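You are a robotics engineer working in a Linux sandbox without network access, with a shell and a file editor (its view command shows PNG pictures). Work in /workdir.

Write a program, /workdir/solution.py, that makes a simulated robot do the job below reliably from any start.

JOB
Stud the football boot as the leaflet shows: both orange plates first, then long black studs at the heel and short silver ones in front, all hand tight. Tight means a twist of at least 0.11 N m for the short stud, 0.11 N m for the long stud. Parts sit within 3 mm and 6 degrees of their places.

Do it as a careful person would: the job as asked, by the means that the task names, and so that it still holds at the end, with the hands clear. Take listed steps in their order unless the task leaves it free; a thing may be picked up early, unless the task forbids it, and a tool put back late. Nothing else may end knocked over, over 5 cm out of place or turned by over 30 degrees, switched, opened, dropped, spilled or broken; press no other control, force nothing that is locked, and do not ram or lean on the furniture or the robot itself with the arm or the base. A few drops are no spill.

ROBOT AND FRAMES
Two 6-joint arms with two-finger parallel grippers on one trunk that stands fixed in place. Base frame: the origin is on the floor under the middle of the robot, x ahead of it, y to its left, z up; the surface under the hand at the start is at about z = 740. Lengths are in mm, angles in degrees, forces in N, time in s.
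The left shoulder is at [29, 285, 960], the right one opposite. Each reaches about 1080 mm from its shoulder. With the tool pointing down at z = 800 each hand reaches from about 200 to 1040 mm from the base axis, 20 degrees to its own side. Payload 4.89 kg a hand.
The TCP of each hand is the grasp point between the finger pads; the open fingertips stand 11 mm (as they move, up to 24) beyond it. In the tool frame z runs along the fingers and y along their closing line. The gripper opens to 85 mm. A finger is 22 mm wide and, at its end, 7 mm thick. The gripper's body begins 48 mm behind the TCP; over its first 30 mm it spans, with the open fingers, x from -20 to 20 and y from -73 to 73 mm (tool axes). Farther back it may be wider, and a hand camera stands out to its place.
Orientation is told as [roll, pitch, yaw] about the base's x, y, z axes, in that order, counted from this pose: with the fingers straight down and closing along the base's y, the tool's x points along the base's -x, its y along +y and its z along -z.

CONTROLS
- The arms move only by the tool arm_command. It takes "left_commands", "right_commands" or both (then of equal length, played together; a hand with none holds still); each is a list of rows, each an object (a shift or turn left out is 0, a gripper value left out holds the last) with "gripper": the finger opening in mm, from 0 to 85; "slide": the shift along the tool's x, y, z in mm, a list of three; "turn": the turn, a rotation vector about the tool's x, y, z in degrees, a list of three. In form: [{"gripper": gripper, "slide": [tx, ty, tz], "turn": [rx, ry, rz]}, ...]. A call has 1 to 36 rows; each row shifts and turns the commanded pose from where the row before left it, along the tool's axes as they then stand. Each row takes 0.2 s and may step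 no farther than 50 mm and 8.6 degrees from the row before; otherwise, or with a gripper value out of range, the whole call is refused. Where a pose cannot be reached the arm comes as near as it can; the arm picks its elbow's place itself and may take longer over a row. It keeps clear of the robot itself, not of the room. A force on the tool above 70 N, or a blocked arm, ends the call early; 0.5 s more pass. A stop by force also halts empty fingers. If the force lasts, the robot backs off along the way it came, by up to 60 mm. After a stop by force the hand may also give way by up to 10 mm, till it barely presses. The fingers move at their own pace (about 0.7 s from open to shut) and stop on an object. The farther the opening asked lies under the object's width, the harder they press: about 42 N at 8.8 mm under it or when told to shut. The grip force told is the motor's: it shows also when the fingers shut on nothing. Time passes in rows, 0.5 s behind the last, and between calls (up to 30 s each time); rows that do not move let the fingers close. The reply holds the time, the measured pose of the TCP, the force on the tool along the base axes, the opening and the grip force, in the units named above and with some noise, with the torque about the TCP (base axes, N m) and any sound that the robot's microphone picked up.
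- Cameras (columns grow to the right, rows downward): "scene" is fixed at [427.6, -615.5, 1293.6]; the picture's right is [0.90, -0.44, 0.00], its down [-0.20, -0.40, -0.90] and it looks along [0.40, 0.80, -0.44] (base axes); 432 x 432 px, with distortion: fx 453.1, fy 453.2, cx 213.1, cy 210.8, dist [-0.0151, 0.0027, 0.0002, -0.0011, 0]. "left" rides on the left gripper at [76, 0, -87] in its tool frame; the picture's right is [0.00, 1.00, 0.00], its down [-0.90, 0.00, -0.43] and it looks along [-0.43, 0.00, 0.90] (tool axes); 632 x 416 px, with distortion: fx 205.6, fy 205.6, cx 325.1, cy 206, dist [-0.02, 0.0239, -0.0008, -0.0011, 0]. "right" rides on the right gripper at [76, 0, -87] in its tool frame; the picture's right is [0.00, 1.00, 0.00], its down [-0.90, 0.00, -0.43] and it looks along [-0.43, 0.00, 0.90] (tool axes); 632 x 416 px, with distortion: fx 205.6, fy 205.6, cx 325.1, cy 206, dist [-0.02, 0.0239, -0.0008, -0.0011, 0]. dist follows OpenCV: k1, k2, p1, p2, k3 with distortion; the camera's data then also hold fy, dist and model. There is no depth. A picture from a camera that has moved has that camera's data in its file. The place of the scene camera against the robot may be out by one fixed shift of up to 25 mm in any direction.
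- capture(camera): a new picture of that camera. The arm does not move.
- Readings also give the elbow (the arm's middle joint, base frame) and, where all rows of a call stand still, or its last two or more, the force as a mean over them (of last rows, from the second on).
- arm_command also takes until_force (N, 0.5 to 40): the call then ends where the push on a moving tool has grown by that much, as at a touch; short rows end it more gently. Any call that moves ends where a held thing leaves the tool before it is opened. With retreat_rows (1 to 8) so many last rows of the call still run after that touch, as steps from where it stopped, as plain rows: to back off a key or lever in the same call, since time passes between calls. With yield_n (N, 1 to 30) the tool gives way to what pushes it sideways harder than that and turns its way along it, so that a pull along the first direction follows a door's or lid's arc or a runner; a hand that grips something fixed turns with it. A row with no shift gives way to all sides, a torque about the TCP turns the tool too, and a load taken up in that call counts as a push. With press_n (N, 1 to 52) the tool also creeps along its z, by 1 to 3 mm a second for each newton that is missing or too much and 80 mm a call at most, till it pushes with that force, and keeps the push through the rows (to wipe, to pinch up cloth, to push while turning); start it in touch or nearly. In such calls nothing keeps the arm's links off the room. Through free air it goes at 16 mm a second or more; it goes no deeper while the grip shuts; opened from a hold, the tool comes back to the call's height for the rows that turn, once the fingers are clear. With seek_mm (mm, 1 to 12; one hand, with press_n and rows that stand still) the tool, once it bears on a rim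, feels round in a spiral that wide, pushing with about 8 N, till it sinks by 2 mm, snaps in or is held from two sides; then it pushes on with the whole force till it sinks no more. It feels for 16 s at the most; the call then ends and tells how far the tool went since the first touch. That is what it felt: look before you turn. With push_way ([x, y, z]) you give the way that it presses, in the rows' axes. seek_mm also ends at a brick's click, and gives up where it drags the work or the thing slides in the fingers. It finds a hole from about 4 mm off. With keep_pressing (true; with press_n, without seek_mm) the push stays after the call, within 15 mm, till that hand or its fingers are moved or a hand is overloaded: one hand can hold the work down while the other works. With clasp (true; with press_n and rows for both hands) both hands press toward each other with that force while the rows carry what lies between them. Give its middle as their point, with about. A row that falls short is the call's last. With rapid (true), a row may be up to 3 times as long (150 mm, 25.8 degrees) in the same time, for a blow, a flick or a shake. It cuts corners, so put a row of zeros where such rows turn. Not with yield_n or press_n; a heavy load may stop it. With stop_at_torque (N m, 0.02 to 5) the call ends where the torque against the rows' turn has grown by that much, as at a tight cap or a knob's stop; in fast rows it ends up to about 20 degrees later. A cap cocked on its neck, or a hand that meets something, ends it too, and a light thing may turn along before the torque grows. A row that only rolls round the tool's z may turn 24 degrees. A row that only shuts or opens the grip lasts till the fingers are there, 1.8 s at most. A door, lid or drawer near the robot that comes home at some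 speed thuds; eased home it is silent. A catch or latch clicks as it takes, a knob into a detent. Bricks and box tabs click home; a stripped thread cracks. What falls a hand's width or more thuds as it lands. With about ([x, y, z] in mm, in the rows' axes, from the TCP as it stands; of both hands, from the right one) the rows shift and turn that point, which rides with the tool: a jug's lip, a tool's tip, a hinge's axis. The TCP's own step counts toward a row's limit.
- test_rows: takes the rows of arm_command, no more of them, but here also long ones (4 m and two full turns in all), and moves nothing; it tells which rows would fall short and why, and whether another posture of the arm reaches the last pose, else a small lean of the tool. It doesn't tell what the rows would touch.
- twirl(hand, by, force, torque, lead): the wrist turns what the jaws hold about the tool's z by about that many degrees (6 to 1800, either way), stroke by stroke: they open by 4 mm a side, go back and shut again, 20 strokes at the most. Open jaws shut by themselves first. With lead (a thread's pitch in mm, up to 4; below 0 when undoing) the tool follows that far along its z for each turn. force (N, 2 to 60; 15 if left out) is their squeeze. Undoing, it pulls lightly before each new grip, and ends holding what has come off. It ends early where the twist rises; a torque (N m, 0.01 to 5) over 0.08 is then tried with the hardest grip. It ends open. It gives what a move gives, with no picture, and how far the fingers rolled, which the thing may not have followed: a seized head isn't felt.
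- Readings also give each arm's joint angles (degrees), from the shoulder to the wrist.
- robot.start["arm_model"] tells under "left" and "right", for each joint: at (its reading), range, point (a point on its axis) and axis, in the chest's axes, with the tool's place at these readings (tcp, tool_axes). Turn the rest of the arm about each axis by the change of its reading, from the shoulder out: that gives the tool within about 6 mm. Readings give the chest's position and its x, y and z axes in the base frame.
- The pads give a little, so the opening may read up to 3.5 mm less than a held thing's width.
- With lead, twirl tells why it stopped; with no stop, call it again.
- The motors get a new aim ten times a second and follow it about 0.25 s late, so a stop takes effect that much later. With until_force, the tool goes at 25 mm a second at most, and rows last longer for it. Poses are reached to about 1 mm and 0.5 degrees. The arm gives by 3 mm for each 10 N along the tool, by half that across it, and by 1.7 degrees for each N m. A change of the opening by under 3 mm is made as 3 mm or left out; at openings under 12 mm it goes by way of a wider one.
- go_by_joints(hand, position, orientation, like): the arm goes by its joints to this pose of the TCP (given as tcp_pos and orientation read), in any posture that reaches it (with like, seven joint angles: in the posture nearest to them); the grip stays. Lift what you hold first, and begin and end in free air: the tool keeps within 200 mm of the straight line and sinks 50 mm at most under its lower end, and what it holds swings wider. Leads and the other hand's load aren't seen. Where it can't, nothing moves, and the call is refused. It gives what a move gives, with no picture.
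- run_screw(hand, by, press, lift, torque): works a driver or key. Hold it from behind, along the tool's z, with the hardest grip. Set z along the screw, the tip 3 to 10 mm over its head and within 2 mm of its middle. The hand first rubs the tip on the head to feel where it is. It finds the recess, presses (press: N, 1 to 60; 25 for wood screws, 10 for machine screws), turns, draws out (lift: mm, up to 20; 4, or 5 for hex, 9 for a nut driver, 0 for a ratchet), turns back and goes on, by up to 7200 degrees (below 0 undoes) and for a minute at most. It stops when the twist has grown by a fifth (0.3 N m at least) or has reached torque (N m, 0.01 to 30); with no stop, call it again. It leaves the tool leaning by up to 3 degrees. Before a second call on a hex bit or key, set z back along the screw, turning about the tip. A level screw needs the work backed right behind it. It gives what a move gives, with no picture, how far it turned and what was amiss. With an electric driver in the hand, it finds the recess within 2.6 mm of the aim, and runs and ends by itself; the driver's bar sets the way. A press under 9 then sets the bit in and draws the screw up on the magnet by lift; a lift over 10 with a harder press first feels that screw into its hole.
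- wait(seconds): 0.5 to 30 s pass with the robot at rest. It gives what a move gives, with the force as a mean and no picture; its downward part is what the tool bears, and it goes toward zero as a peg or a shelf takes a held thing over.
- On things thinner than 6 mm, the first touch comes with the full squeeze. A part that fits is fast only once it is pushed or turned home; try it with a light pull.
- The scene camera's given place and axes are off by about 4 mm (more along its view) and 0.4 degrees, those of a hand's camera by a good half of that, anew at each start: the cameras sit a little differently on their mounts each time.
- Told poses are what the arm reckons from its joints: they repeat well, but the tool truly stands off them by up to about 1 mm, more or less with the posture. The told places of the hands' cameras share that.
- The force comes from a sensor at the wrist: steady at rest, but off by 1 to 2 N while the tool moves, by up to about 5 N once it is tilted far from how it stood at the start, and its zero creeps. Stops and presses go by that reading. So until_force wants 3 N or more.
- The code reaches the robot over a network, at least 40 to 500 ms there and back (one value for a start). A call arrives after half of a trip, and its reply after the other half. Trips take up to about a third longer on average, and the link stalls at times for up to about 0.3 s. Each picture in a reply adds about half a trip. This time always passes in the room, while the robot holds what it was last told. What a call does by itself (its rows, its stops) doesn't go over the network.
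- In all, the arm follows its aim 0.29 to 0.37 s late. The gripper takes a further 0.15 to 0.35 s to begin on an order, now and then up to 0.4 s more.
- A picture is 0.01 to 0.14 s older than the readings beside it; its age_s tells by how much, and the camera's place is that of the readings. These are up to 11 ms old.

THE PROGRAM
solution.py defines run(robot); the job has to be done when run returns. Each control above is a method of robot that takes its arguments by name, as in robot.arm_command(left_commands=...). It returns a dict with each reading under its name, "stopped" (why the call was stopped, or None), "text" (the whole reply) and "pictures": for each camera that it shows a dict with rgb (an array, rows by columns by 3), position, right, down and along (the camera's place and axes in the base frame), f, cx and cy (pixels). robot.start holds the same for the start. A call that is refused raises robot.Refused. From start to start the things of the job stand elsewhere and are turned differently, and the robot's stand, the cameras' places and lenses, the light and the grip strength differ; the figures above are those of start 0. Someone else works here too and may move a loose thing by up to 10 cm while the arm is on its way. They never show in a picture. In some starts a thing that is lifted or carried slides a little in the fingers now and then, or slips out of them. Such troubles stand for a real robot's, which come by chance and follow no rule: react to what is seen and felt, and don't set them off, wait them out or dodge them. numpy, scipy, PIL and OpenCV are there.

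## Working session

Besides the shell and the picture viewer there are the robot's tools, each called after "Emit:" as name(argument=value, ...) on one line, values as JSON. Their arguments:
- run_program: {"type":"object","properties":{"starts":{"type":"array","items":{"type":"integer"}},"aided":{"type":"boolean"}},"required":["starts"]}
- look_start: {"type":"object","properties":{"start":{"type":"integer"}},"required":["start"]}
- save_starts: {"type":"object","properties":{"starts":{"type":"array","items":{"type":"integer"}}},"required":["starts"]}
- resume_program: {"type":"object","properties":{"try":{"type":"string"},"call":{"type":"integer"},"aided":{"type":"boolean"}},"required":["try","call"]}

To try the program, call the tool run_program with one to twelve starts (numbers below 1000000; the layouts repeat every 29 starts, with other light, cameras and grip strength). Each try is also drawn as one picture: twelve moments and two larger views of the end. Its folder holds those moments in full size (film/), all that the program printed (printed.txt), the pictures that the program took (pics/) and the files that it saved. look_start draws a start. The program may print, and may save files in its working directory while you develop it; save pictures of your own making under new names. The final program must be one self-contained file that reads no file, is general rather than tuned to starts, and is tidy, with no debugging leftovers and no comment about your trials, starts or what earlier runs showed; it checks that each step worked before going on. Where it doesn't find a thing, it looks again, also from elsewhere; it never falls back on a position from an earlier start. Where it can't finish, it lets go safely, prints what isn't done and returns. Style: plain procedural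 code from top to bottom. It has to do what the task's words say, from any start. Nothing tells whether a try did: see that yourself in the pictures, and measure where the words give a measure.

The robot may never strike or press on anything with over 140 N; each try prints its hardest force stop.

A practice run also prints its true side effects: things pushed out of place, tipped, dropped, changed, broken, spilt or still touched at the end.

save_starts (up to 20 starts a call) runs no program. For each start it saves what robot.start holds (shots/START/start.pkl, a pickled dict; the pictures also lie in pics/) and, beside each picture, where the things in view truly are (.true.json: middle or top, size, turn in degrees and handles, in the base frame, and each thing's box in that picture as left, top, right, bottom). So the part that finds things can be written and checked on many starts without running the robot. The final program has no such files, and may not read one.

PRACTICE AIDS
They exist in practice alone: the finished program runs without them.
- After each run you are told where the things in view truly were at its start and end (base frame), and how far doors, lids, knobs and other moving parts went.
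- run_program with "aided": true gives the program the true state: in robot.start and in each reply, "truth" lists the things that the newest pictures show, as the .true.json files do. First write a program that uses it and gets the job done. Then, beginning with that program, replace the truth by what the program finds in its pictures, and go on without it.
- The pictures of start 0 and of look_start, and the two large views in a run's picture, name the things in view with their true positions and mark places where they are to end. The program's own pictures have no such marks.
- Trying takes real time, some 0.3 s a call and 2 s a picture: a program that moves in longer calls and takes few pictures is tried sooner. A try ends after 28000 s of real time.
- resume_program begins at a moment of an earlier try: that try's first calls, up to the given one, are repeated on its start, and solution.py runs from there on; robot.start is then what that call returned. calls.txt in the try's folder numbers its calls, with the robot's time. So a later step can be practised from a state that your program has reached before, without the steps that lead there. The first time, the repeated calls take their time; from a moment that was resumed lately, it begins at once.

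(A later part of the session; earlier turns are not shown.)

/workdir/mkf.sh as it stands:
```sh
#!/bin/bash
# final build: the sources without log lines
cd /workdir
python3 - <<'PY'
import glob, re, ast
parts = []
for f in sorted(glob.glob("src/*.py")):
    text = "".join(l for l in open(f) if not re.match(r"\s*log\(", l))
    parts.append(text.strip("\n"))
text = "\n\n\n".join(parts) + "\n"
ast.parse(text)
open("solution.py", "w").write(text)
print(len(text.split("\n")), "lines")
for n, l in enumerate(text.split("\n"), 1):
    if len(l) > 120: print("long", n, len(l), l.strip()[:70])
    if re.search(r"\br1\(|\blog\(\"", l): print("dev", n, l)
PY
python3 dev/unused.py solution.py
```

```bash
cd /workdir && cut -c1-230 runs/041_start146/log.txt | head -150
```

```text
#51 t126.8 r n22  [419.5, -545.8, 1150.4] [-0.1, -0.2, 0.1] F [0.1, 0.1, 0.3] T [-0.01, 0.04, -0.02] g 85.1 0.1 
#52 t130.3 l n12  [777.3, 510.1, 1000.5] [-0.1, 0.1, 17.9] F [0.3, -0.2, -0.2] T [0.02, 0.06, 0.01] g 32.0 0.1 
#53 t132.5 l n1  [777.2, 510.1, 1000.4] [-0.1, 0.0, 17.9] F [0.4, 0.2, -0.5] T [-0.03, 0.08, 0.0] g 85.1 0.2 
#54 t134.0 l n2  [777.2, 510.1, 1000.5] [-0.1, 0.0, 17.9] F [0.2, -0.3, -0.6] T [0.03, 0.05, 0.01] g 85.1 0.0 
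#55 capture left
#56 t137.6 l n6  [897.6, 480.1, 1000.4] [0.1, 0.3, 13.4] F [-0.2, 0.3, -0.5] T [-0.03, -0.01, -0.02] g 85.1 0.0 
#57 t139.0 l n2  [897.6, 480.2, 1000.4] [0.1, 0.2, 13.4] F [-0.3, 0.5, 0.1] T [-0.06, -0.02, -0.01] g 85.1 0.0 
#58 capture left
#59 t145.7 l n22  [777.1, 510.8, 1000.4] [-0.1, 0.2, 168.0] F [0.7, -0.4, 0.0] T [0.07, 0.1, 0.0] g 85.1 0.1 
#60 t147.3 l n2  [777.1, 510.7, 1000.3] [-0.1, 0.1, 167.9] F [0.7, -0.1, -0.3] T [0.03, 0.11, -0.02] g 85.1 0.1 
#61 capture left
#62 t156.8 l n36  [777.1, 510.4, 1000.7] [0.1, 0.0, -108.2] F [0.1, 0.2, -0.3] T [-0.03, 0.01, -0.02] g 85.1 0.1 
#63 t158.7 l n4  [777.2, 510.3, 1000.8] [0.1, 0.0, -132.0] F [0.0, 0.4, -0.7] T [-0.06, 0.02, 0.0] g 85.1 0.1 
#64 t160.2 l n2  [777.2, 510.3, 1000.8] [0.1, 0.0, -131.9] F [0.1, 0.4, -0.6] T [-0.05, 0.03, 0.0] g 85.1 0.0 
#65 capture left
#66 t166.4 l n19  [419.3, 544.3, 1150.2] [0.1, -0.2, 0.3] F [0.3, 0.4, -0.2] T [-0.05, 0.07, 0.0] g 85.1 0.0 
#67 t172.0 r n22  [706.0, 161.9, 999.2] [0.0, 0.0, 33.0] F [0.1, -0.3, 0.1] T [0.04, 0.0, 0.0] g 85.1 0.1 
#68 t173.4 r n2  [706.3, 161.7, 999.5] [0.0, 0.0, 33.0] F [0.3, -0.3, -0.1] T [0.05, 0.02, 0.0] g 85.1 0.1 
#69 capture right
   plate forefoot [789.1, 243.9, 740.0, 29.8, 0.0] [785.7, 240.9, 753.0, 33.8, 11.0] 0.33
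   seated? [-24.47, 1.22, 15.09, -2.62, 0.0] 0.01
   draw left [774.3, 209.9, 791.3, -6.1, 30.0] [-45.0, 0.0, 0.0]
#70 t181.9 r n22  [419.7, -545.8, 1149.7] [-0.1, -0.2, 0.3] F [0.0, 0.6, 0.3] T [-0.08, 0.0, -0.01] g 85.1 0.0 
#71 t186.1 l n15  [760.8, 213.0, 964.3] [-0.1, -29.7, -5.9] F [0.6, 0.1, 0.2] T [-0.01, 0.12, -0.06] g 85.1 0.1 
#72 t188.4 l n1  [760.7, 212.8, 964.4] [-0.1, -29.8, -5.9] F [0.8, 0.0, -0.2] T [-0.01, 0.12, -0.04] g 0.0 20.7 
#73 t190.8 l n7  [760.3, 211.7, 845.1] [-0.1, -29.8, -5.9] F [0.6, 0.0, 0.5] T [-0.01, 0.13, -0.04] g 0.0 20.9 
#74 t194.5 l n5 {'until_force': 12.0} [773.8, 210.3, 797.0] [-0.1, -29.8, -5.9] F [0.4, -0.1, 0.7] T [0.0, 0.12, -0.03] g 0.0 21.1 
#75 t197.8 l n16 {'until_force': 4.0} [773.9, 209.4, 780.1] [-0.1, -29.8, -5.9] F [0.2, 0.7, 2.4] T [-0.05, 0.14, -0.06] g 0.0 20.7 STOP stopped in row 12 (left hand): the force on the tool changed by as much as was asked; the com
#76 t203.9 l n25 {'press_n': 9.0, 'push_way': [0.5, -0.0, 0.866]} [729.7, 210.7, 774.0] [-0.1, -30.5, -5.9] F [2.2, 0.5, 6.7] T [-0.04, 0.06, -0.09] g 0.0 21.2 
#77 t210.4 l n27  [422.2, 544.7, 1149.8] [0.2, 0.4, 0.0] F [0.9, 0.0, -0.3] T [0.01, 0.14, -0.01] g 0.0 21.1 
#78 t216.1 r n23  [620.0, 242.0, 998.1] [-0.2, -0.1, 41.0] F [0.3, -0.4, -0.2] T [0.05, 0.04, -0.01] g 85.1 0.1 
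#79 t217.6 r n2  [625.4, 241.5, 1000.8] [-0.2, -0.1, 41.0] F [0.1, 0.4, -0.1] T [-0.06, 0.02, -0.01] g 85.1 0.1 
#80 capture right
   plate forefoot [759.1, 242.0, 740.0, 29.8, 0.0] [753.7, 241.1, 747.8, 33.8, 7.5] 0.34
   seated? [4.88, 10.5, -1.5, -0.5, 0.0] 0.02
   plan {'hand': 'left', 'name': 'forefoot', 'reverse': np.False_, 'offset': array([ 4. ,  0. , 34.6]), 'angle': np.float64(24.0)} [757.4, 241.8, 740.0, 32.8, 0.0]
#81 t225.4 r n23  [420.5, -544.9, 1151.3] [0.1, -0.1, -0.1] F [0.4, 1.0, -0.2] T [-0.15, 0.07, -0.02] g 85.1 0.0 
#82 t229.5 l n15  [738.9, 229.8, 964.9] [-0.2, -24.0, 32.9] F [0.2, 0.2, 0.4] T [-0.05, 0.09, -0.03] g 0.0 20.6 
#83 t231.3 l n1  [738.9, 229.9, 964.9] [-0.2, -24.1, 32.9] F [0.5, 0.0, 0.5] T [-0.05, 0.14, -0.02] g 32.0 0.0 
#84 t233.7 l n7  [738.8, 229.7, 846.8] [-0.2, -24.1, 32.9] F [0.3, -0.2, 1.1] T [-0.03, 0.13, 0.0] g 32.0 0.0 
#85 t237.1 l n4 {'until_force': 12.0} [739.0, 229.9, 800.3] [-0.2, -24.1, 32.9] F [0.2, -0.7, 0.7] T [0.05, 0.08, 0.04] g 32.0 0.1 
#86 capture left
   plate forefoot [757.4, 241.8, 740.0, 32.8, 0.0] [752.0, 242.4, 746.0, 33.3, 6.2] 0.27
   refit forefoot [-5.44, 0.56, 6.0, 0.5, 6.25] 0.27
#87 t239.7 l n2  [737.3, 233.3, 794.1] [-0.2, -24.1, 33.4] F [0.6, -0.6, 0.6] T [0.03, 0.13, 0.03] g 32.0 0.1 
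#88 t242.4 l n8 {'until_force': 4.0} [742.4, 236.5, 779.1] [-0.2, -24.1, 33.4] F [-0.1, -1.0, 0.5] T [0.07, 0.05, 0.04] g 32.0 0.0 
#89 t244.3 l n1  [742.3, 236.5, 779.1] [-0.3, -24.1, 33.4] F [-0.2, -0.8, 0.9] T [0.03, 0.06, 0.04] g 10.6 27.5 
#90 t245.9 l n3  [742.4, 236.4, 788.7] [-0.2, -24.1, 33.4] F [0.5, -0.7, -0.1] T [0.07, 0.12, 0.04] g 10.6 26.6 
#91 t252.5 l n27  [834.4, 216.9, 964.8] [0.1, -18.1, -90.1] F [0.8, 1.3, -0.9] T [-0.2, 0.12, -0.04] g 10.6 26.9 
#92 t254.3 l n4  [834.4, 216.9, 952.7] [0.1, -18.1, -90.1] F [0.8, 1.4, -0.5] T [-0.2, 0.11, -0.05] g 10.6 26.6 
#93 capture left
   held forefoot [-0.38, 4.41, -2.62, -2.75, -20.12] 0.12
#94 t257.4 l n4  [835.1, 216.9, 932.9] [0.0, -38.0, -90.4] F [1.1, 2.3, -0.8] T [-0.28, 0.12, -0.13] g 10.6 26.6 
#95 t259.6 l n7 {'until_force': 4.0} [835.1, 214.8, 925.4] [0.0, -38.4, -90.4] F [1.0, 1.1, -0.2] T [-0.39, 0.1, -0.11] g 9.9 27.0 STOP stopped in row 6 (left hand): the force on the tool changed by as much as was asked; the comma
#96 t261.4 l n3 {'until_force': 8.0} [834.8, 214.6, 922.2] [0.0, -38.5, -90.4] F [2.2, -2.1, 4.2] T [-0.37, 0.22, -0.1] g 9.9 27.5 
   touch True [0.02, -2.38, -1.04, -0.06, 0.52]
#97 t263.9 l n1  [834.8, 214.5, 922.3] [0.0, -38.4, -90.3] F [1.4, 2.1, -0.7] T [-0.3, 0.17, -0.12] g 32.0 0.1 
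#98 t267.0 l n10  [834.5, 172.0, 962.4] [0.0, 0.5, -90.4] F [0.6, 0.2, -0.1] T [-0.02, 0.11, 0.01] g 32.0 0.1 
#99 t269.2 l n1  [834.5, 171.8, 962.4] [0.0, 0.5, -90.4] F [0.7, 0.2, 0.1] T [-0.03, 0.12, 0.01] g 85.1 0.1 
#100 t270.7 l n2  [833.8, 171.3, 949.6] [0.1, -0.2, -90.4] F [0.6, 0.5, -0.4] T [-0.07, 0.11, 0.01] g 85.1 0.1 
#101 capture left
   seated? [-0.38, -0.56, -2.44, 0.0, 0.0] 0.17
#102 t275.7 l n16  [777.8, 510.5, 998.5] [0.0, 0.2, 17.8] F [0.5, 0.0, 0.4] T [-0.01, 0.08, 0.02] g 85.1 0.1 
#103 t277.2 l n2  [777.7, 510.1, 1000.7] [-0.4, -0.1, 17.7] F [0.8, 0.4, -0.2] T [-0.05, 0.11, 0.0] g 85.1 0.1 
#104 capture left
   plate heel [905.8, 497.6, 760.0, -20.2, 0.0] [910.1, 498.2, 757.8, -18.4, 0.0] 0.19
   seated? [13.12, -5.25, -22.88, 1.5, 0.0] 0.01
   seated? [13.12, -5.25, -22.88, 1.5, 0.0] 0.01
   plan {'hand': 'left', 'name': 'heel', 'reverse': np.False_, 'offset': array([ 0. ,  0. , 22.7]), 'angle': np.float64(0.0)} [908.6, 498.2, 760.0, -18.4, 0.0]
#105 t281.4 l n7  [908.5, 497.9, 965.7] [-0.1, -0.3, -18.4] F [0.0, 0.4, 0.0] T [-0.05, 0.03, 0.02] g 85.1 0.1 
#106 t283.3 l n1  [908.5, 497.4, 965.4] [-0.1, -0.3, -18.4] F [0.0, 0.1, -0.3] T [-0.02, 0.02, 0.0] g 62.0 0.1 
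#107 t285.7 l n7  [908.9, 498.0, 856.7] [-0.1, -0.3, -18.4] F [0.2, 0.4, 0.4] T [-0.06, 0.04, 0.01] g 62.0 0.0 
#108 t288.9 l n4 {'until_force': 12.0} [908.9, 498.0, 813.5] [-0.1, -0.3, -18.4] F [0.6, -0.1, 0.1] T [0.02, 0.11, 0.01] g 62.0 0.1 
#109 capture left
   plate heel [908.6, 498.2, 760.0, -18.4, 0.0] [910.3, 500.6, 758.4, -18.0, -0.2] 0.2
   refit heel [0.75, 2.72, 0.0, 0.5, 0.0] 0.2
#110 t291.9 l n3  [910.2, 500.3, 799.3] [-0.1, -0.3, -17.8] F [0.2, 0.5, 0.6] T [-0.09, 0.06, 0.01] g 62.0 0.1 
#111 t294.5 l n8 {'until_force': 4.0} [909.9, 500.1, 783.6] [-0.1, -0.3, -17.9] F [0.3, 0.0, 0.3] T [0.0, 0.06, 0.01] g 62.0 0.1 
#112 t296.6 l n1  [910.4, 500.7, 787.7] [-0.1, -0.2, -17.8] F [0.5, 0.3, 0.7] T [-0.08, 0.12, 0.01] g 0.0 16.9 STOP stopped in row 1 (left hand): the held thing left the tool; the commanded pose is now the measured one
TROUBLE The heel plate the fingers missed it
#113 t298.6 l n1  [910.1, 500.3, 788.1] [0.0, -0.3, -17.8] F [0.7, 0.6, 1.6] T [-0.04, 0.16, -0.01] g 5.9 0.1 
#114 t301.9 l n11  [908.8, 498.0, 964.2] [0.2, 0.0, -18.4] F [0.7, 0.6, 0.2] T [-0.1, 0.13, -0.01] g 5.9 0.1 
#115 t304.3 l n7  [898.1, 479.2, 999.6] [0.3, -0.1, 13.1] F [0.8, 0.8, -0.5] T [-0.13, 0.13, 0.01] g 5.9 0.0 
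#116 t306.7 l n1  [898.1, 479.2, 999.6] [0.3, -0.1, 13.1] F [0.5, 0.6, -0.3] T [-0.1, 0.1, -0.01] g 85.1 0.0 
#117 t308.1 l n2  [898.2, 479.2, 999.6] [0.3, -0.1, 13.1] F [0.8, 0.7, -0.1] T [-0.11, 0.15, 0.0] g 85.1 0.0 
#118 capture left
   plate heel [911.9, 509.6, 760.0, -20.2, 0.0] [913.4, 509.2, 761.2, -17.9, -0.5] 0.19
   seated? [1.5, -21.75, -13.5, -9.5, 0.0] 0.01
   seated? [1.5, -21.75, -13.5, -9.5, 0.0] 0.01
   plan {'hand': 'left', 'name': 'heel', 'reverse': np.False_, 'offset': array([ 0. ,  0. , 22.7]), 'angle': np.float64(0.0)} [913.7, 509.4, 760.0, -17.9, 0.0]
#119 t312.4 l n6  [913.9, 508.8, 964.6] [0.2, 0.0, -17.9] F [-0.1, 0.0, 0.0] T [0.01, 0.02, 0.01] g 85.1 0.0 
#120 t314.1 l n1  [913.9, 508.9, 964.5] [0.2, 0.0, -17.8] F [-0.4, -0.1, 0.0] T [0.01, -0.03, 0.0] g 62.4 0.1 
#121 t316.6 l n7  [914.0, 508.9, 854.9] [0.2, 0.0, -17.8] F [1.1, 0.3, 0.3] T [-0.05, 0.17, 0.02] g 62.4 0.0 
#122 t319.9 l n4 {'until_force': 12.0} [914.1, 509.0, 811.6] [0.2, 0.0, -17.8] F [0.5, 0.4, 0.1] T [-0.05, 0.1, 0.0] g 62.4 0.1 
#123 capture left
   plate heel [913.7, 509.4, 760.0, -17.9, 0.0] [914.4, 510.8, 758.6, -18.0, -0.5] 0.19
   refit heel [-0.09, 1.59, 0.0, 0.12, 0.0] 0.19
#124 t322.4 l n3  [913.8, 511.0, 798.2] [0.2, 0.0, -17.8] F [0.8, 0.3, -0.2] T [-0.06, 0.14, 0.02] g 62.4 0.1 
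#125 t325.1 l n8 {'until_force': 4.0} [913.8, 511.1, 782.6] [0.2, 0.0, -17.8] F [0.4, 0.3, 0.1] T [-0.04, 0.07, 0.01] g 62.4 0.1 
#126 t327.5 l n1  [913.8, 511.1, 782.7] [0.2, 0.0, -17.8] F [0.5, 0.3, 0.8] T [-0.04, 0.07, 0.01] g 43.9 26.3 
#127 t329.1 l n3  [914.0, 511.2, 792.1] [0.2, 0.0, -17.8] F [0.9, 0.1, -0.8] T [-0.02, 0.16, 0.01] g 43.9 26.6 
#128 t333.4 l n16  [838.9, 344.7, 963.9] [-0.1, 0.0, -0.2] F [0.7, 0.8, -0.6] T [-0.12, 0.13, 0.01] g 43.9 26.3 
#129 t335.2 l n4  [838.7, 344.8, 941.8] [-0.1, 0.1, -0.3] F [0.5, 0.6, 0.1] T [-0.08, 0.09, 0.01] g 43.9 26.4 
#130 capture left
   held heel [1.41, -0.19, -2.81, 0.0, 0.12] 0.18
#131 t337.6 l n3  [837.4, 344.8, 923.8] [0.2, -0.1, -0.3] F [0.1, 0.3, 0.2] T [-0.05, 0.03, 0.01] g 33.7 0.0 STOP stopped in row 3 (left hand): the held thing left the tool; the commanded pose is now the measured one
TROUBLE The heel plate stopped in row 3 (left hand): the held thing left the tool; the commanded pose is now the measured one
#132 t338.9 l n1  [837.4, 344.8, 923.8] [0.3, -0.1, -0.3] F [0.0, 0.2, 0.1] T [-0.05, 0.02, 0.01] g 0.0 21.7 
#133 t340.1 l n1  [837.4, 344.8, 923.8] [0.3, -0.1, -0.3] F [0.2, 0.2, 0.1] T [-0.04, 0.05, 0.01] g 0.0 21.6 
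#134 t342.1 l n1  [837.4, 344.8, 923.8] [0.3, -0.1, -0.3] F [0.5, 0.3, 0.1] T [-0.06, 0.09, 0.01] g 62.4 0.1 
#135 t344.2 l n5  [838.9, 344.8, 965.0] [0.0, 0.0, -0.3] F [0.2, 0.0, -0.6] T [-0.01, 0.06, 0.0] g 62.4 0.0 
#136 t348.3 l n15  [420.3, 545.4, 1148.9] [0.0, -0.2, 0.2] F [0.9, 0.6, -1.1] T [-0.08, 0.14, 0.01] g 62.4 0.0 
#137 t353.7 r n22  [707.4, 162.8, 1000.9] [-0.2, 0.0, 32.9] F [0.0, -0.1, 0.3] T [-0.01, 0.0, -0.02] g 85.1 0.0 
#138 t355.2 r n2  [706.4, 160.7, 1000.5] [-0.2, 0.0, 33.4] F [0.3, 0.1, -0.4] T [0.0, 0.05, -0.01] g 85.1 0.1 
#139 capture right
#140 t361.7 r n22  [422.6, -547.7, 1148.7] [0.1, -0.1, 0.1] F [0.3, 0.5, 0.0] T [-0.06, 0.06, -0.02] g 85.1 0.2 
#141 t366.0 l n15  [897.5, 479.9, 999.7] [-0.2, -0.1, 13.4] F [0.6, 0.3, -0.3] T [-0.07, 0.11, 0.0] g 62.4 0.1 
#142 t367.9 l n1  [897.5, 480.3, 999.5] [-0.2, -0.1, 13.4] F [1.2, 0.8, -0.3] T [-0.13, 0.2, 0.01] g 85.1 0.1 
#143 t369.3 l n2  [897.5, 480.3, 999.5] [-0.2, -0.1, 13.4] F [1.3, 0.6, -0.5] T [-0.11, 0.22, 0.01] g 85.1 0.1 
#144 capture left
   plate heel [837.4, 345.8, 890.0, -0.2, 0.0] [837.0, 344.1, 889.2, 0.3, 1.0] 0.16
   seated? [-1.88, -1.88, -2.34, -0.38, 0.0] 0.16
   seated? [-1.88, -1.88, -2.34, -0.38, 0.0] 0.16
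   plan {'hand': 'left', 'name': 'heel', 'reverse': np.False_, 'offset': array([ 0. ,  0. , 22.7]), 'angle': np.float64(0.0)} [837.0, 344.5, 890.0, -0.7, 0.0]
#145 t373.2 l n6  [837.3, 344.8, 965.0] [-0.1, 0.0, -0.5] F [0.0, 0.7, 0.1] T [-0.12, 0.03, 0.0] g 85.1 0.1 
#146 t375.0 l n1  [837.3, 344.9, 964.9] [-0.2, 0.0, -0.5] F [0.3, 0.5, 0.1] T [-0.09, 0.07, 0.01] g 62.4 0.0 
#147 t376.9 l n4  [837.1, 345.1, 942.2] [-0.2, 0.0, -0.5] F [0.4, 0.4, 0.0] T [-0.07, 0.09, 0.0] g 62.4 0.1 
#148 capture left
   plate heel [837.0, 344.5, 890.0, -0.7, 0.0] [838.7, 344.3, 888.2, -0.4, -1.0] 0.19
   refit heel [0.84, -0.19, 0.0, 0.38, 0.0] 0.19
#149 t379.6 l n3  [838.1, 344.4, 928.4] [-0.2, 0.0, -0.5] F [1.1, 0.3, 0.0] T [-0.06, 0.18, 0.01] g 62.4 0.1 
#150 t382.3 l n8 {'until_force': 4.0} [837.9, 344.7, 912.4] [-0.2, 0.0, -0.5] F [0.4, 0.5, -0.2] T [-0.08, 0.08, 0.01] g 62.4 0.1 
#151 t384.8 l n1  [837.9, 344.7, 912.5] [-0.2, 0.0, -0.3] F [0.2, 0.5, -0.2] T [-0.07, 0.04, 0.0] g 43.9 25.9 
#152 t386.4 l n3  [838.2, 344.6, 922.3] [-0.2, 0.0, -0.3] F [0.4, 0.5, -0.4] T [-0.08, 0.08, -0.01] g 43.9 26.4 
#153 t388.7 l n6  [838.6, 344.8, 964.4] [-0.2, 0.0, -0.3] F [0.6, 0.6, -0.5] T [-0.1, 0.1, -0.01] g 43.9 26.5 
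#154 t390.6 l n4  [838.9, 344.9, 942.1] [-0.2, 0.0, -0.3] F [1.2, 0.3, -0.1] T [-0.06, 0.19, 0.0] g 43.9 26.9 
#155 capture left
   held heel [1.22, -0.09, -2.53, -0.25, -0.12] 0.18
#156 t393.2 l n3  [837.9, 345.2, 923.7] [-0.2, 0.0, -0.3] F [0.5, 0.4, -0.3] T [-0.06, 0.13, 0.01] g 43.9 26.9 
#157 t396.1 l n7 {'until_force': 4.0} [837.8, 345.2, 912.3] [-0.2, 0.0, -0.3] F [0.4, 0.7, 0.3] T [-0.09, 0.06, 0.01] g 43.9 26.3 STOP stopped in row 7 (left hand): the force on the tool changed by as much as was asked; the comman
   touch True [-0.04, 0.12, -2.73, 0.04, -0.12]
#158 t398.0 l n1  [837.8, 345.2, 912.3] [-0.2, 0.0, -0.3] F [0.5, 0.5, -0.2] T [-0.06, 0.1, 0.02] g 62.4 0.0 
#159 t400.6 l n7  [868.8, 344.4, 965.1] [0.2, -0.2, -0.3] F [0.2, 0.5, -0.2] T [-0.08, 0.04, 0.01] g 62.4 0.0 
#160 t402.3 l n1  [868.9, 344.5, 964.9] [0.2, -0.2, -0.3] F [0.2, 0.4, 0.1] T [-0.06, 0.04, 0.02] g 85.1 0.1 
#161 t403.7 l n2  [868.8, 344.8, 950.4] [0.2, -0.2, -0.3] F [0.4, 0.2, 0.3] T [-0.05, 0.07, 0.01] g 85.1 0.1 
#162 capture left
   seated? [-0.38, 0.94, -1.31, 0.0, 0.0] 0.2
END
```

```bash
cd /workdir && ./mkf.sh && wc -l solution.py && grep -n "log(\|r1(\|open(\|pickle" solution.py; cp solution.py /tmp/final_a.py
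```

```text
1654 lines
unused top: []
1653 solution.py
576:    logs = np.log(blur(view["rgb"], 0.6) + 4)
606:    yellow = blur(np.log(rgb[..., 1] / rgb[..., 2]), 0.7)
608:    extra = yellow - np.log(ground[..., 1] / ground[..., 2])
639:    blues = [np.log(blur(view["rgb"][..., 2], 0.7)) for view in views]
723:    light = np.log(sample(blur(view["rgb"].sum(2), 0.7), project(view, points)) + 1).reshape(41, 41)
787:    logs = np.log(cv2.warpAffine(view["rgb"], warp, (PATCH, PATCH), flags=cv2.INTER_CUBIC,
849:    logs = np.log(layers[..., :3] + 6)
1110:    plain = np.abs(np.log((red + 6) / (cv2.medianBlur(red.clip(0, 255).astype(np.uint8), 41) + 6.0))) < 0.33
```

Emit:
run_program(starts=[179,180,181,182,183,184,185,186,187,188,189,190])

```text
start 179: the program ran to its end; ended at 3908 s after 1583 calls; force stops 0; side effects: none; picture: runs/042_start179/film.png
truly, at the start (base frame, mm): forefoot plate middle [737.0, 297.0, 768.0], turned -67.0 degrees; heel plate middle [831.0, 338.0, 762.0], turned -67.0 degrees; short stud middle [722.0, -188.0, 765.0], turned -127.0 degrees; short stud middle [663.0, -268.0, 765.0], turned -127.0 degrees; short stud middle [896.0, -131.0, 750.0], turned -5.0 degrees; short stud middle [736.0, -260.0, 765.0], turned -127.0 degrees; long stud middle [692.0, -228.0, 768.0], turned -127.0 degrees; long stud middle [706.0, -300.0, 768.0], turned -127.0 degrees; stud holder middle [714.0, -244.0, 750.0], turned -127.0 degrees; plate rest middle [778.0, 315.0, 750.0], turned -67.0 degrees
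truly, at the end (base frame, mm): forefoot plate middle [836.0, -13.0, 898.0], turned -90.0 degrees; heel plate middle [839.0, 132.0, 892.0], turned -90.0 degrees; short stud middle [811.0, -41.0, 900.0], turned -167.0 degrees; short stud middle [883.0, -17.0, 749.0], turned -67.0 degrees; short stud middle [810.0, 17.0, 900.0], turned -106.0 degrees; short stud middle [864.0, 17.0, 900.0], turned -161.0 degrees; long stud middle [819.0, 132.0, 903.0], turned -152.0 degrees; long stud middle [859.0, 132.0, 903.0], turned -144.0 degrees
The forefoot plate: stopped in row 11 (left hand): the held thing left the tool; the commanded pose is now the measured one.
The heel plate: stopped in row 6 (left hand): the held thing left the tool; the commanded pose is now the measured one.
The heel plate: the fingers missed it.
The heel plate: the fingers missed it.
The short stud in socket 3 bears 0.24 N m.
The short stud in socket 4 bears 0.17 N m.
The short stud in socket 5 bears 0.23 N m.
The short stud for socket 6: stopped in row 16 (right hand): the held thing left the tool; the commanded pose is now the measured one.
The short stud for socket 6: the fingers missed it.
The short stud for socket 6: neither hand can get at it.
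The short stud for socket 6: no picture shows a loose short stud.
The short stud for socket 6: neither hand can get at it.
The short stud for socket 6: no picture shows a loose short stud.
The short stud for socket 6: neither hand can get at it.
The short stud for socket 6: neither hand can get at it.
The short stud for socket 6: no picture shows a loose short stud.
The long stud in socket 1 bears 0.22 N m.
The long stud for socket 2: stopped in row 15 (left hand): the held thing left the tool; the commanded pose is now the measured one.
The long stud in socket 2 bears 0.20 N m.
Not done: the short stud in socket 6.

start 180: the program ran to its end; ended at 1352 s after 577 calls; force stops 0; side effects: none; picture: runs/042_start180/film.png
truly, at the start (base frame, mm): forefoot plate middle [681.0, 284.0, 768.0], turned -105.0 degrees; heel plate middle [781.0, 259.0, 762.0], turned -105.0 degrees; short stud middle [771.0, -221.0, 765.0], turned -71.0 degrees; short stud middle [803.0, -316.0, 765.0], turned -71.0 degrees; short stud middle [904.0, -110.0, 750.0], turned -8.0 degrees; short stud middle [838.0, -251.0, 765.0], turned -71.0 degrees; long stud middle [787.0, -268.0, 768.0], turned -71.0 degrees; long stud middle [854.0, -298.0, 768.0], turned -71.0 degrees
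truly, at the end (base frame, mm): forefoot plate middle [836.0, -12.0, 898.0], turned -90.0 degrees; heel plate middle [839.0, 132.0, 892.0], turned -90.0 degrees; short stud middle [810.0, 17.0, 900.0], turned -108.0 degrees; short stud middle [857.0, -41.0, 900.0], turned -82.0 degrees; short stud middle [811.0, -41.0, 900.0], turned -72.0 degrees; short stud middle [864.0, 17.0, 900.0], turned -100.0 degrees; long stud middle [859.0, 132.0, 903.0], turned -104.0 degrees; long stud middle [819.0, 132.0, 903.0], turned -83.0 degrees
The short stud in socket 3 bears 0.24 N m.
The short stud in socket 4 bears 0.18 N m.
The short stud in socket 5 bears 0.22 N m.
The short stud in socket 6 bears 0.23 N m.
The long stud in socket 1 bears 0.20 N m.
The long stud in socket 2 bears 0.19 N m.
Both plates are on and all six studs are tight.

start 181: the program ran to its end; ended at 1345 s after 602 calls; force stops 0; side effects: none; picture: runs/042_start181/film.png
truly, at the start (base frame, mm): forefoot plate middle [815.0, 283.0, 768.0], turned -60.0 degrees; heel plate middle [903.0, 335.0, 762.0], turned -60.0 degrees; short stud middle [662.0, -192.0, 765.0], turned -82.0 degrees; short stud middle [676.0, -292.0, 765.0], turned -82.0 degrees; short stud middle [781.0, -168.0, 749.0], turned 105.0 degrees; short stud middle [723.0, -235.0, 765.0], turned -82.0 degrees; long stud middle [669.0, -242.0, 768.0], turned -82.0 degrees; long stud middle [729.0, -284.0, 768.0], turned -82.0 degrees; stud holder middle [696.0, -238.0, 750.0], turned -82.0 degrees
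truly, at the end (base frame, mm): forefoot plate middle [836.0, -12.0, 898.0], turned -90.0 degrees; heel plate middle [838.0, 132.0, 892.0], turned -90.0 degrees; short stud middle [864.0, 17.0, 900.0], turned -120.0 degrees; short stud middle [811.0, -41.0, 900.0], turned -114.0 degrees; short stud middle [810.0, 17.0, 900.0], turned 75.0 degrees; short stud middle [857.0, -41.0, 900.0], turned -122.0 degrees; long stud middle [859.0, 132.0, 903.0], turned -104.0 degrees; long stud middle [819.0, 132.0, 903.0], turned -96.0 degrees
The short stud in socket 3 bears 0.23 N m.
The short stud in socket 4 bears 0.20 N m.
The short stud in socket 5 bears 0.22 N m.
The short stud in socket 6 bears 0.22 N m.
The long stud in socket 1 bears 0.19 N m.
The long stud in socket 2 bears 0.21 N m.
Both plates are on and all six studs are tight.

start 182: the program ran to its end; ended at 1217 s after 538 calls; force stops 0; side effects: none; picture: runs/042_start182/film.png
truly, at the start (base frame, mm): forefoot plate middle [765.0, 297.0, 768.0], turned -129.0 degrees; heel plate middle [846.0, 234.0, 762.0], turned -129.0 degrees; short stud middle [746.0, -243.0, 765.0], turned -121.0 degrees; short stud middle [694.0, -328.0, 765.0], turned -121.0 degrees; short stud middle [865.0, -186.0, 750.0], turned 139.0 degrees; short stud middle [766.0, -313.0, 765.0], turned -121.0 degrees; long stud middle [720.0, -285.0, 768.0], turned -121.0 degrees; long stud middle [740.0, -356.0, 768.0], turned -121.0 degrees; stud holder middle [743.0, -299.0, 750.0], turned -121.0 degrees
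truly, at the end (base frame, mm): forefoot plate middle [800.0, -48.0, 898.0], turned -90.0 degrees; heel plate middle [803.0, 97.0, 892.0], turned -90.0 degrees; short stud middle [774.0, -18.0, 900.0], turned -157.0 degrees; short stud middle [828.0, -18.0, 900.0], turned -152.0 degrees; short stud middle [821.0, -76.0, 900.0], turned -131.0 degrees; short stud middle [775.0, -76.0, 900.0], turned -153.0 degrees; long stud middle [783.0, 97.0, 903.0], turned -143.0 degrees; long stud middle [823.0, 97.0, 903.0], turned -131.0 degrees
The short stud in socket 3 bears 0.22 N m.
The short stud in socket 4 bears 0.22 N m.
The short stud in socket 5 bears 0.23 N m.
The short stud in socket 6 bears 0.22 N m.
The long stud in socket 1 bears 0.18 N m.
The long stud in socket 2 bears 0.20 N m.
Both plates are on and all six studs are tight.

start 183: the program ran to its end; ended at 1329 s after 573 calls; force stops 0; side effects: none; picture: runs/042_start183/film.png
truly, at the start (base frame, mm): forefoot plate middle [701.0, 270.0, 768.0], turned -90.0 degrees; heel plate middle [804.0, 271.0, 762.0], turned -90.0 degrees; short stud middle [760.0, -224.0, 765.0], turned -63.0 degrees; short stud middle [806.0, -313.0, 765.0], turned -63.0 degrees; short stud middle [809.0, -199.0, 765.0], turned -63.0 degrees; short stud middle [831.0, -244.0, 765.0], turned -63.0 degrees; long stud middle [783.0, -268.0, 768.0], turned -63.0 degrees; long stud middle [854.0, -289.0, 768.0], turned -63.0 degrees; plate rest middle [746.0, 271.0, 750.0], turned -90.0 degrees
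truly, at the end (base frame, mm): forefoot plate middle [836.0, -12.0, 898.0], turned -90.0 degrees; heel plate middle [838.0, 132.0, 892.0], turned -91.0 degrees; short stud middle [811.0, -41.0, 900.0], turned -100.0 degrees; short stud middle [857.0, -41.0, 900.0], turned -70.0 degrees; short stud middle [810.0, 17.0, 900.0], turned -75.0 degrees; short stud middle [864.0, 17.0, 900.0], turned -97.0 degrees; long stud middle [859.0, 132.0, 903.0], turned -96.0 degrees; long stud middle [819.0, 132.0, 903.0], turned -77.0 degrees
The short stud in socket 3 bears 0.20 N m.
The short stud in socket 4 bears 0.16 N m.
The short stud in socket 5 bears 0.22 N m.
The short stud in socket 6 bears 0.23 N m.
The long stud in socket 1 bears 0.15 N m.
The long stud in socket 2 bears 0.19 N m.
Both plates are on and all six studs are tight.

start 184: the program ran to its end; ended at 1253 s after 535 calls; force stops 0; side effects: none; picture: runs/042_start184/film.png
truly, at the start (base frame, mm): forefoot plate middle [725.0, 183.0, 768.0], turned -62.0 degrees; heel plate middle [814.0, 233.0, 762.0], turned -62.0 degrees; short stud middle [641.0, -189.0, 765.0], turned -76.0 degrees; short stud middle [665.0, -286.0, 765.0], turned -76.0 degrees; short stud middle [693.0, -176.0, 765.0], turned -76.0 degrees; short stud middle [705.0, -224.0, 765.0], turned -76.0 degrees; long stud middle [653.0, -237.0, 768.0], turned -76.0 degrees; long stud middle [717.0, -273.0, 768.0], turned -76.0 degrees; stud holder middle [679.0, -231.0, 750.0], turned -76.0 degrees; plate rest middle [763.0, 205.0, 750.0], turned -62.0 degrees
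truly, at the end (base frame, mm): forefoot plate middle [800.0, -48.0, 898.0], turned -90.0 degrees; heel plate middle [804.0, 97.0, 892.0], turned -90.0 degrees; short stud middle [821.0, -76.0, 900.0], turned -180.0 degrees; short stud middle [775.0, -76.0, 900.0], turned -111.0 degrees; short stud middle [828.0, -18.0, 900.0], turned -121.0 degrees; short stud middle [774.0, -18.0, 900.0], turned -114.0 degrees; long stud middle [823.0, 97.0, 903.0], turned -102.0 degrees; long stud middle [783.0, 97.0, 903.0], turned -99.0 degrees
The short stud in socket 3 bears 0.22 N m.
The short stud in socket 4 bears 0.25 N m.
The short stud in socket 5 bears 0.21 N m.
The short stud in socket 6 bears 0.22 N m.
The long stud in socket 1 bears 0.19 N m.
The long stud in socket 2 bears 0.17 N m.
Both plates are on and all six studs are tight.

start 185: the program ran to its end; ended at 1426 s after 654 calls; force stops 0; side effects: none; picture: runs/042_start185/film.png
truly, at the start (base frame, mm): forefoot plate middle [718.0, 148.0, 768.0], turned -84.0 degrees; heel plate middle [820.0, 160.0, 762.0], turned -84.0 degrees; short stud middle [789.0, -228.0, 765.0], turned -87.0 degrees; short stud middle [794.0, -328.0, 765.0], turned -87.0 degrees; short stud middle [843.0, -226.0, 765.0], turned -87.0 degrees; short stud middle [845.0, -276.0, 765.0], turned -87.0 degrees; long stud middle [791.0, -278.0, 768.0], turned -87.0 degrees; long stud middle [880.0, -309.0, 751.0], turned -33.0 degrees; plate rest middle [763.0, 154.0, 750.0], turned -84.0 degrees
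truly, at the end (base frame, mm): forefoot plate middle [872.0, -118.0, 898.0], turned -90.0 degrees; heel plate middle [873.0, 26.0, 892.0], turned -90.0 degrees; short stud middle [899.0, -89.0, 900.0], turned -127.0 degrees; short stud middle [846.0, -147.0, 900.0], turned -124.0 degrees; short stud middle [892.0, -147.0, 900.0], turned -156.0 degrees; short stud middle [845.0, -89.0, 900.0], turned -127.0 degrees; long stud middle [854.0, 26.0, 903.0], turned -109.0 degrees; long stud middle [894.0, 26.0, 903.0], turned 159.0 degrees
The short stud in socket 3 bears 0.21 N m.
The short stud in socket 4 bears 0.21 N m.
The short stud in socket 5 bears 0.22 N m.
The short stud in socket 6 bears 0.22 N m.
The long stud in socket 1 bears 0.19 N m.
The long stud in socket 2 bears 0.24 N m.
Both plates are on and all six studs are tight.

start 186: the program ran to its end; ended at 3418 s after 1195 calls; force stops 0; side effects: none; picture: runs/042_start186/film.png
truly, at the start (base frame, mm): forefoot plate middle [744.0, 488.0, 768.0], turned -89.0 degrees; heel plate middle [846.0, 491.0, 762.0], turned -89.0 degrees; short stud middle [853.0, -13.0, 765.0], turned -76.0 degrees; short stud middle [877.0, -110.0, 765.0], turned -76.0 degrees; short stud middle [907.0, 106.0, 750.0], turned 16.0 degrees; short stud middle [917.0, -48.0, 765.0], turned -76.0 degrees; long stud middle [865.0, -61.0, 768.0], turned -76.0 degrees; long stud middle [929.0, -97.0, 768.0], turned -76.0 degrees
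truly, at the end (base frame, mm): forefoot plate middle [836.0, 199.0, 898.0], turned -90.0 degrees; heel plate middle [838.0, 344.0, 892.0], turned -90.0 degrees; short stud middle [864.0, 229.0, 900.0], turned -116.0 degrees; short stud middle [810.0, 229.0, 900.0], turned -107.0 degrees; short stud middle [1000.0, 125.0, 749.0], turned -128.0 degrees; short stud middle [811.0, 171.0, 900.0], turned -113.0 degrees; long stud middle [859.0, 344.0, 903.0], turned -95.0 degrees; long stud middle [819.0, 344.0, 903.0], turned -104.0 degrees
The short stud in socket 3 bears 0.23 N m.
The short stud in socket 4 bears 0.23 N m.
The short stud in socket 5 bears 0.24 N m.
The short stud for socket 6: neither hand can get at it.
The short stud for socket 6: no picture shows a loose short stud.
The short stud for socket 6: the fingers missed it.
The short stud for socket 6: neither hand can get at it.
The short stud for socket 6: no picture shows a loose short stud.
The short stud for socket 6: stopped in row 3 (left hand): the held thing left the tool; the commanded pose is now the measured one.
The short stud for socket 6: neither hand can get at it.
The short stud for socket 6: no picture shows a loose short stud.
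The long stud in socket 1 bears 0.21 N m.
The long stud in socket 2 bears 0.21 N m.
Not done: the short stud in socket 6.

start 187: the program ran to its end; ended at 1267 s after 583 calls; force stops 0; side effects: none; picture: runs/042_start187/film.png
truly, at the start (base frame, mm): forefoot plate middle [677.0, 328.0, 768.0], turned -58.0 degrees; heel plate middle [763.0, 383.0, 762.0], turned -58.0 degrees; short stud middle [813.0, -132.0, 765.0], turned -98.0 degrees; short stud middle [799.0, -231.0, 765.0], turned -98.0 degrees; short stud middle [907.0, -130.0, 750.0], turned -101.0 degrees; short stud middle [860.0, -189.0, 765.0], turned -98.0 degrees; long stud middle [806.0, -182.0, 768.0], turned -98.0 degrees; long stud middle [853.0, -239.0, 768.0], turned -98.0 degrees; stud holder middle [833.0, -186.0, 750.0], turned -98.0 degrees
truly, at the end (base frame, mm): forefoot plate middle [836.0, 59.0, 898.0], turned -90.0 degrees; heel plate middle [838.0, 204.0, 892.0], turned -90.0 degrees; short stud middle [864.0, 88.0, 900.0], turned -143.0 degrees; short stud middle [811.0, 30.0, 900.0], turned -131.0 degrees; short stud middle [857.0, 30.0, 900.0], turned 170.0 degrees; short stud middle [810.0, 88.0, 900.0], turned -124.0 degrees; long stud middle [859.0, 203.0, 903.0], turned -121.0 degrees; long stud middle [819.0, 203.0, 903.0], turned -111.0 degrees
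The forefoot plate: stopped in row 14 (left hand): the held thing left the tool; the commanded pose is now the measured one.
The short stud in socket 3 bears 0.24 N m.
The short stud in socket 4 bears 0.21 N m.
The short stud in socket 5 bears 0.22 N m.
The short stud in socket 6 bears 0.23 N m.
The long stud in socket 1 bears 0.21 N m.
The long stud in socket 2 bears 0.22 N m.
Both plates are on and all six studs are tight.

start 188: the program ran to its end; ended at 1257 s after 568 calls; force stops 0; side effects: none; picture: runs/042_start188/film.png
truly, at the start (base frame, mm): forefoot plate middle [811.0, 275.0, 768.0], turned -70.0 degrees; heel plate middle [907.0, 312.0, 762.0], turned -70.0 degrees; short stud middle [700.0, -185.0, 765.0], turned -93.0 degrees; short stud middle [694.0, -285.0, 765.0], turned -93.0 degrees; short stud middle [778.0, -145.0, 750.0], turned 140.0 degrees; short stud middle [751.0, -239.0, 765.0], turned -93.0 degrees; long stud middle [697.0, -235.0, 768.0], turned -93.0 degrees; long stud middle [748.0, -288.0, 768.0], turned -93.0 degrees
truly, at the end (base frame, mm): forefoot plate middle [836.0, -12.0, 898.0], turned -90.0 degrees; heel plate middle [839.0, 133.0, 892.0], turned -90.0 degrees; short stud middle [811.0, -41.0, 900.0], turned -134.0 degrees; short stud middle [857.0, -41.0, 900.0], turned -105.0 degrees; short stud middle [810.0, 17.0, 900.0], turned 91.0 degrees; short stud middle [864.0, 17.0, 900.0], turned -129.0 degrees; long stud middle [819.0, 132.0, 903.0], turned -118.0 degrees; long stud middle [859.0, 132.0, 903.0], turned -125.0 degrees
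The short stud in socket 3 bears 0.23 N m.
The short stud in socket 4 bears 0.18 N m.
The short stud in socket 5 bears 0.21 N m.
The short stud in socket 6 bears 0.22 N m.
The long stud in socket 1 bears 0.18 N m.
The long stud in socket 2 bears 0.23 N m.
Both plates are on and all six studs are tight.

start 189: the program ran to its end; ended at 1219 s after 540 calls; force stops 0; side effects: none; picture: runs/042_start189/film.png
truly, at the start (base frame, mm): forefoot plate middle [756.0, 366.0, 768.0], turned -76.0 degrees; heel plate middle [855.0, 392.0, 762.0], turned -76.0 degrees; short stud middle [736.0, -36.0, 765.0], turned -90.0 degrees; short stud middle [736.0, -136.0, 765.0], turned -90.0 degrees; short stud middle [902.0, 36.0, 750.0], turned 135.0 degrees; short stud middle [790.0, -86.0, 765.0], turned -90.0 degrees; long stud middle [736.0, -86.0, 768.0], turned -90.0 degrees; long stud middle [790.0, -136.0, 768.0], turned -90.0 degrees; stud holder middle [763.0, -86.0, 750.0], turned -90.0 degrees; plate rest middle [799.0, 378.0, 750.0], turned -76.0 degrees
truly, at the end (base frame, mm): forefoot plate middle [836.0, 129.0, 898.0], turned -90.0 degrees; heel plate middle [839.0, 274.0, 892.0], turned -90.0 degrees; short stud middle [857.0, 101.0, 900.0], turned -130.0 degrees; short stud middle [810.0, 159.0, 900.0], turned -121.0 degrees; short stud middle [811.0, 101.0, 900.0], turned 51.0 degrees; short stud middle [864.0, 159.0, 900.0], turned -126.0 degrees; long stud middle [819.0, 274.0, 903.0], turned -113.0 degrees; long stud middle [859.0, 274.0, 903.0], turned -112.0 degrees
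The short stud in socket 3 bears 0.20 N m.
The short stud in socket 4 bears 0.23 N m.
The short stud in socket 5 bears 0.20 N m.
The short stud in socket 6 bears 0.24 N m.
The long stud in socket 1 bears 0.20 N m.
The long stud in socket 2 bears 0.22 N m.
Both plates are on and all six studs are tight.

start 190: the program ran to its end; ended at 1473 s after 658 calls; force stops 0; side effects: none; picture: runs/042_start190/film.png
truly, at the start (base frame, mm): forefoot plate middle [789.0, 261.0, 768.0], turned -82.0 degrees; heel plate middle [891.0, 276.0, 762.0], turned -82.0 degrees; short stud middle [773.0, -121.0, 765.0], turned -89.0 degrees; short stud middle [775.0, -221.0, 765.0], turned -89.0 degrees; short stud middle [827.0, -120.0, 765.0], turned -89.0 degrees; short stud middle [828.0, -170.0, 765.0], turned -89.0 degrees; long stud middle [774.0, -171.0, 768.0], turned -89.0 degrees; long stud middle [829.0, -220.0, 768.0], turned -89.0 degrees
truly, at the end (base frame, mm): forefoot plate middle [872.0, 23.0, 898.0], turned -90.0 degrees; heel plate middle [875.0, 168.0, 892.0], turned -90.0 degrees; short stud middle [899.0, 53.0, 900.0], turned -145.0 degrees; short stud middle [892.0, -5.0, 900.0], turned -126.0 degrees; short stud middle [846.0, -5.0, 900.0], turned -131.0 degrees; short stud middle [845.0, 53.0, 900.0], turned -119.0 degrees; long stud middle [854.0, 168.0, 903.0], turned -115.0 degrees; long stud middle [894.0, 168.0, 903.0], turned -122.0 degrees
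The heel plate: stopped in row 14 (left hand): the held thing left the tool; the commanded pose is now the measured one.
The short stud in socket 3 bears 0.20 N m.
The short stud in socket 4 bears 0.23 N m.
The short stud in socket 5 bears 0.22 N m.
The short stud in socket 6 bears 0.18 N m.
The long stud in socket 1 bears 0.20 N m.
The long stud in socket 2 bears 0.19 N m.
Both plates are on and all six studs are tight.
```

```bash
cd /workdir; wc -l runs/042_start186/calls.txt; sed -n 1,5p runs/042_start186/calls.txt | cut -c1-300; ls runs/042_start186/pics | wc -l; ls runs/042_start186/pics | grep png | tr '\n' ' '; cat runs/042_start186/printed.txt | head -30; cat dev/log.py
```

```text
1195 runs/042_start186/calls.txt
1 3.9 s arm_command
2 6.6 s arm_command
3 8.1 s arm_command
4 8.5 s capture
5 13.7 s arm_command
442
000_left.png 000_right.png 000_scene.png 005_left.png 009_left.png 013_left.png 017_left.png 021_left.png 027_right.png 031_right.png 035_right.png 039_right.png 045_left.png 052_left.png 061_left.png 071_left.png 075_left.png 081_left.png 090_left.png 099_left.png 1001_right.png 1005_right.png 1008_right.png 1011_right.png 1015_left.png 1018_left.png 1022_right.png 1026_right.png 1030_right.png 1035_right.png 1038_right.png 1041_right.png 1046_right.png 104_right.png 1050_right.png 1054_right.png 1058_right.png 1063_right.png 1067_left.png 1071_left.png 1074_left.png 1079_left.png 1085_left.png 1089_left.png 1094_left.png 1099_left.png 1103_left.png 1108_left.png 110_right.png 1112_right.png 1116_right.png 1119_right.png 1124_right.png 1128_right.png 1135_left.png 115_right.png 1199_right.png 1204_right.png 1208_right.png 1214_left.png 123_left.png 195_right.png 201_right.png 205_right.png 212_left.png 279_right.png 284_right.png 289_right.png 295_left.png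 367_right.png 372_right.png 377_right.png 382_right.png 387_right.png 390_right.png 401_right.png 406_right.png 409_right.png 420_right.png 423_right.png 426_right.png 429_right.png 434_right.png 437_right.png 441_right.png 445_right.png 451_right.png 455_right.png 459_right.png 463_right.png 466_right.png 471_right.png 474_right.png 478_right.png 481_right.png 485_right.png 492_right.png 496_right.png 500_right.png 503_right.png 508_right.png 512_right.png 517_right.png 522_right.png 526_right.png 531_right.png 535_right.png 540_right.png 543_right.png 546_right.png 550_right.png 553_right.png 558_left.png 561_left.png 566_right.png 570_right.png 574_right.png 578_right.png 582_left.png 586_left.png 590_left.png 593_left.png 596_left.png 600_left.png 604_left.png 609_left.png 615_left.png 619_left.png 624_left.png 628_left.png 631_left.png 635_left.png 639_left.png 645_left.png 649_right.png 652_right.png 655_right.png 658_right.png 662_right.png 665_right.png 669_right.png 673_right.png 677_right.png 681_right.png 685_right.png 689_right.png 694_right.png 698_right.png 703_right.png 706_right.png 709_right.png 714_right.png 718_right.png 723_right.png 726_right.png 730_right.png 737_left.png 747_right.png 750_right.png 753_right.png 756_right.png 760_right.png 764_right.png 768_right.png 772_right.png 775_right.png 779_right.png 782_right.png 786_right.png 791_right.png 795_right.png 799_right.png 802_right.png 805_right.png 810_right.png 814_right.png 818_right.png 821_right.png 824_right.png 828_right.png 831_right.png 836_left.png 839_left.png 844_left.png 848_left.png 853_right.png 857_right.png 861_right.png 865_right.png 870_left.png 874_left.png 877_left.png 881_left.png 886_left.png 891_left.png 896_left.png 900_left.png 904_right.png 907_right.png 910_right.png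 913_right.png 917_right.png 920_right.png 925_left.png 939_right.png 942_right.png 945_right.png 949_right.png 952_right.png 955_right.png 960_left.png 963_left.png 967_right.png 971_right.png 975_right.png 979_right.png 983_right.png 987_right.png 990_right.png 995_right.png 998_right.png The short stud in socket 3 bears 0.23 N m.
The short stud in socket 4 bears 0.23 N m.
The short stud in socket 5 bears 0.24 N m.
The short stud for socket 6: neither hand can get at it.
The short stud for socket 6: no picture shows a loose short stud.
The short stud for socket 6: the fingers missed it.
The short stud for socket 6: neither hand can get at it.
The short stud for socket 6: no picture shows a loose short stud.
The short stud for socket 6: stopped in row 3 (left hand): the held thing left the tool; the commanded pose is now the measured one.
The short stud for socket 6: neither hand can get at it.
The short stud for socket 6: no picture shows a loose short stud.
The long stud in socket 1 bears 0.21 N m.
The long stud in socket 2 bears 0.21 N m.
Not done: the short stud in socket 6.


# ---- dev logging
import pickle, time
np.set_printoptions(precision=1, suppress=True, linewidth=200)
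LOG = open("log.txt", "w")
def log(*a):
    print(*a, file=LOG); LOG.flush()
def r1(v, n=1): return np.round(np.array(v, float), n).tolist()
LIMIT = 4000
class Enough(Exception): pass
class Logged:
    def __init__(self, robot):
        self.robot, self.start, self.Refused, self.n = robot, robot.start, robot.Refused, 0
    def capture(self, camera):
        r = self.robot.capture(camera=camera); self.n += 1
        self.truth = r.get("truth", [])
        rec = {"picture": r["pictures"][camera], "hand": camera, "truth": self.truth,
               "reply": {k: v for k, v in STATE["reply"].items() if k not in ("pictures", "text", "truth")},
               "now": {k: v for k, v in r.items() if k not in ("pictures", "text", "truth")},
               "state": {k: v for k, v in STATE.items() if k not in ("robot", "reply")}}
        pickle.dump(rec, open("v_%03d.pkl" % self.n, "wb"))
        cv2.imwrite("v_%03d.png" % self.n, rec["picture"]["rgb"][..., ::-1])
        log("#%d capture" % self.n, camera)
        hold = STATE.get("hold")
        if hold and self.truth:
            p = held_pose(hold)
            for t in self.truth:
                if hold["name"].split()[0] in t["name"] and np.linalg.norm(np.array(t["centre"]) - p[:3]) < 30:
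                    up = {"short": 5.5, "long": 8, "heel": 2.5, "forefoot": 8}[hold["name"].split()[0]]
                    log("   truth-held", r1(t["centre"] - p[:3] - up * upright(*p[3:])), t.get("yaw"), t.get("tilt"), "expected lean", r1(p[4]))
        return r
    def __getattr__(self, name):
        def call(**kw):
            if STATE["reply"]["t"] > LIMIT: raise Enough()
            r = getattr(self.robot, name)(**kw); self.n += 1
            for h in HANDS:
                if h + "_commands" in kw or kw.get("hand") == h:
                    log("#%d t%.1f %s n%d" % (self.n, r["t"], h[0], len(kw.get(h + "_commands", []))),
                        {k: v for k, v in kw.items() if "commands" not in k} or "", r1(r[h + "_tcp_pos"]), r1(r[h + "_orientation"]),
                        "F", r1(r[h + "_ft_force"]), "T", r1(r[h + "_ft_torque"], 3), "g", r[h + "_finger_gap"], r[h + "_grasp_force"],
                        ("STOP " + r["stopped"][:150]) if r["stopped"] else "")
            for l in r["text"].split("\n"):
                if any(w in l.lower() for w in ("sound", "heard", "click", "thud", "crack", "seek", "sank", "short")): log("    >>", l[:260])
            return r
        return call
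```

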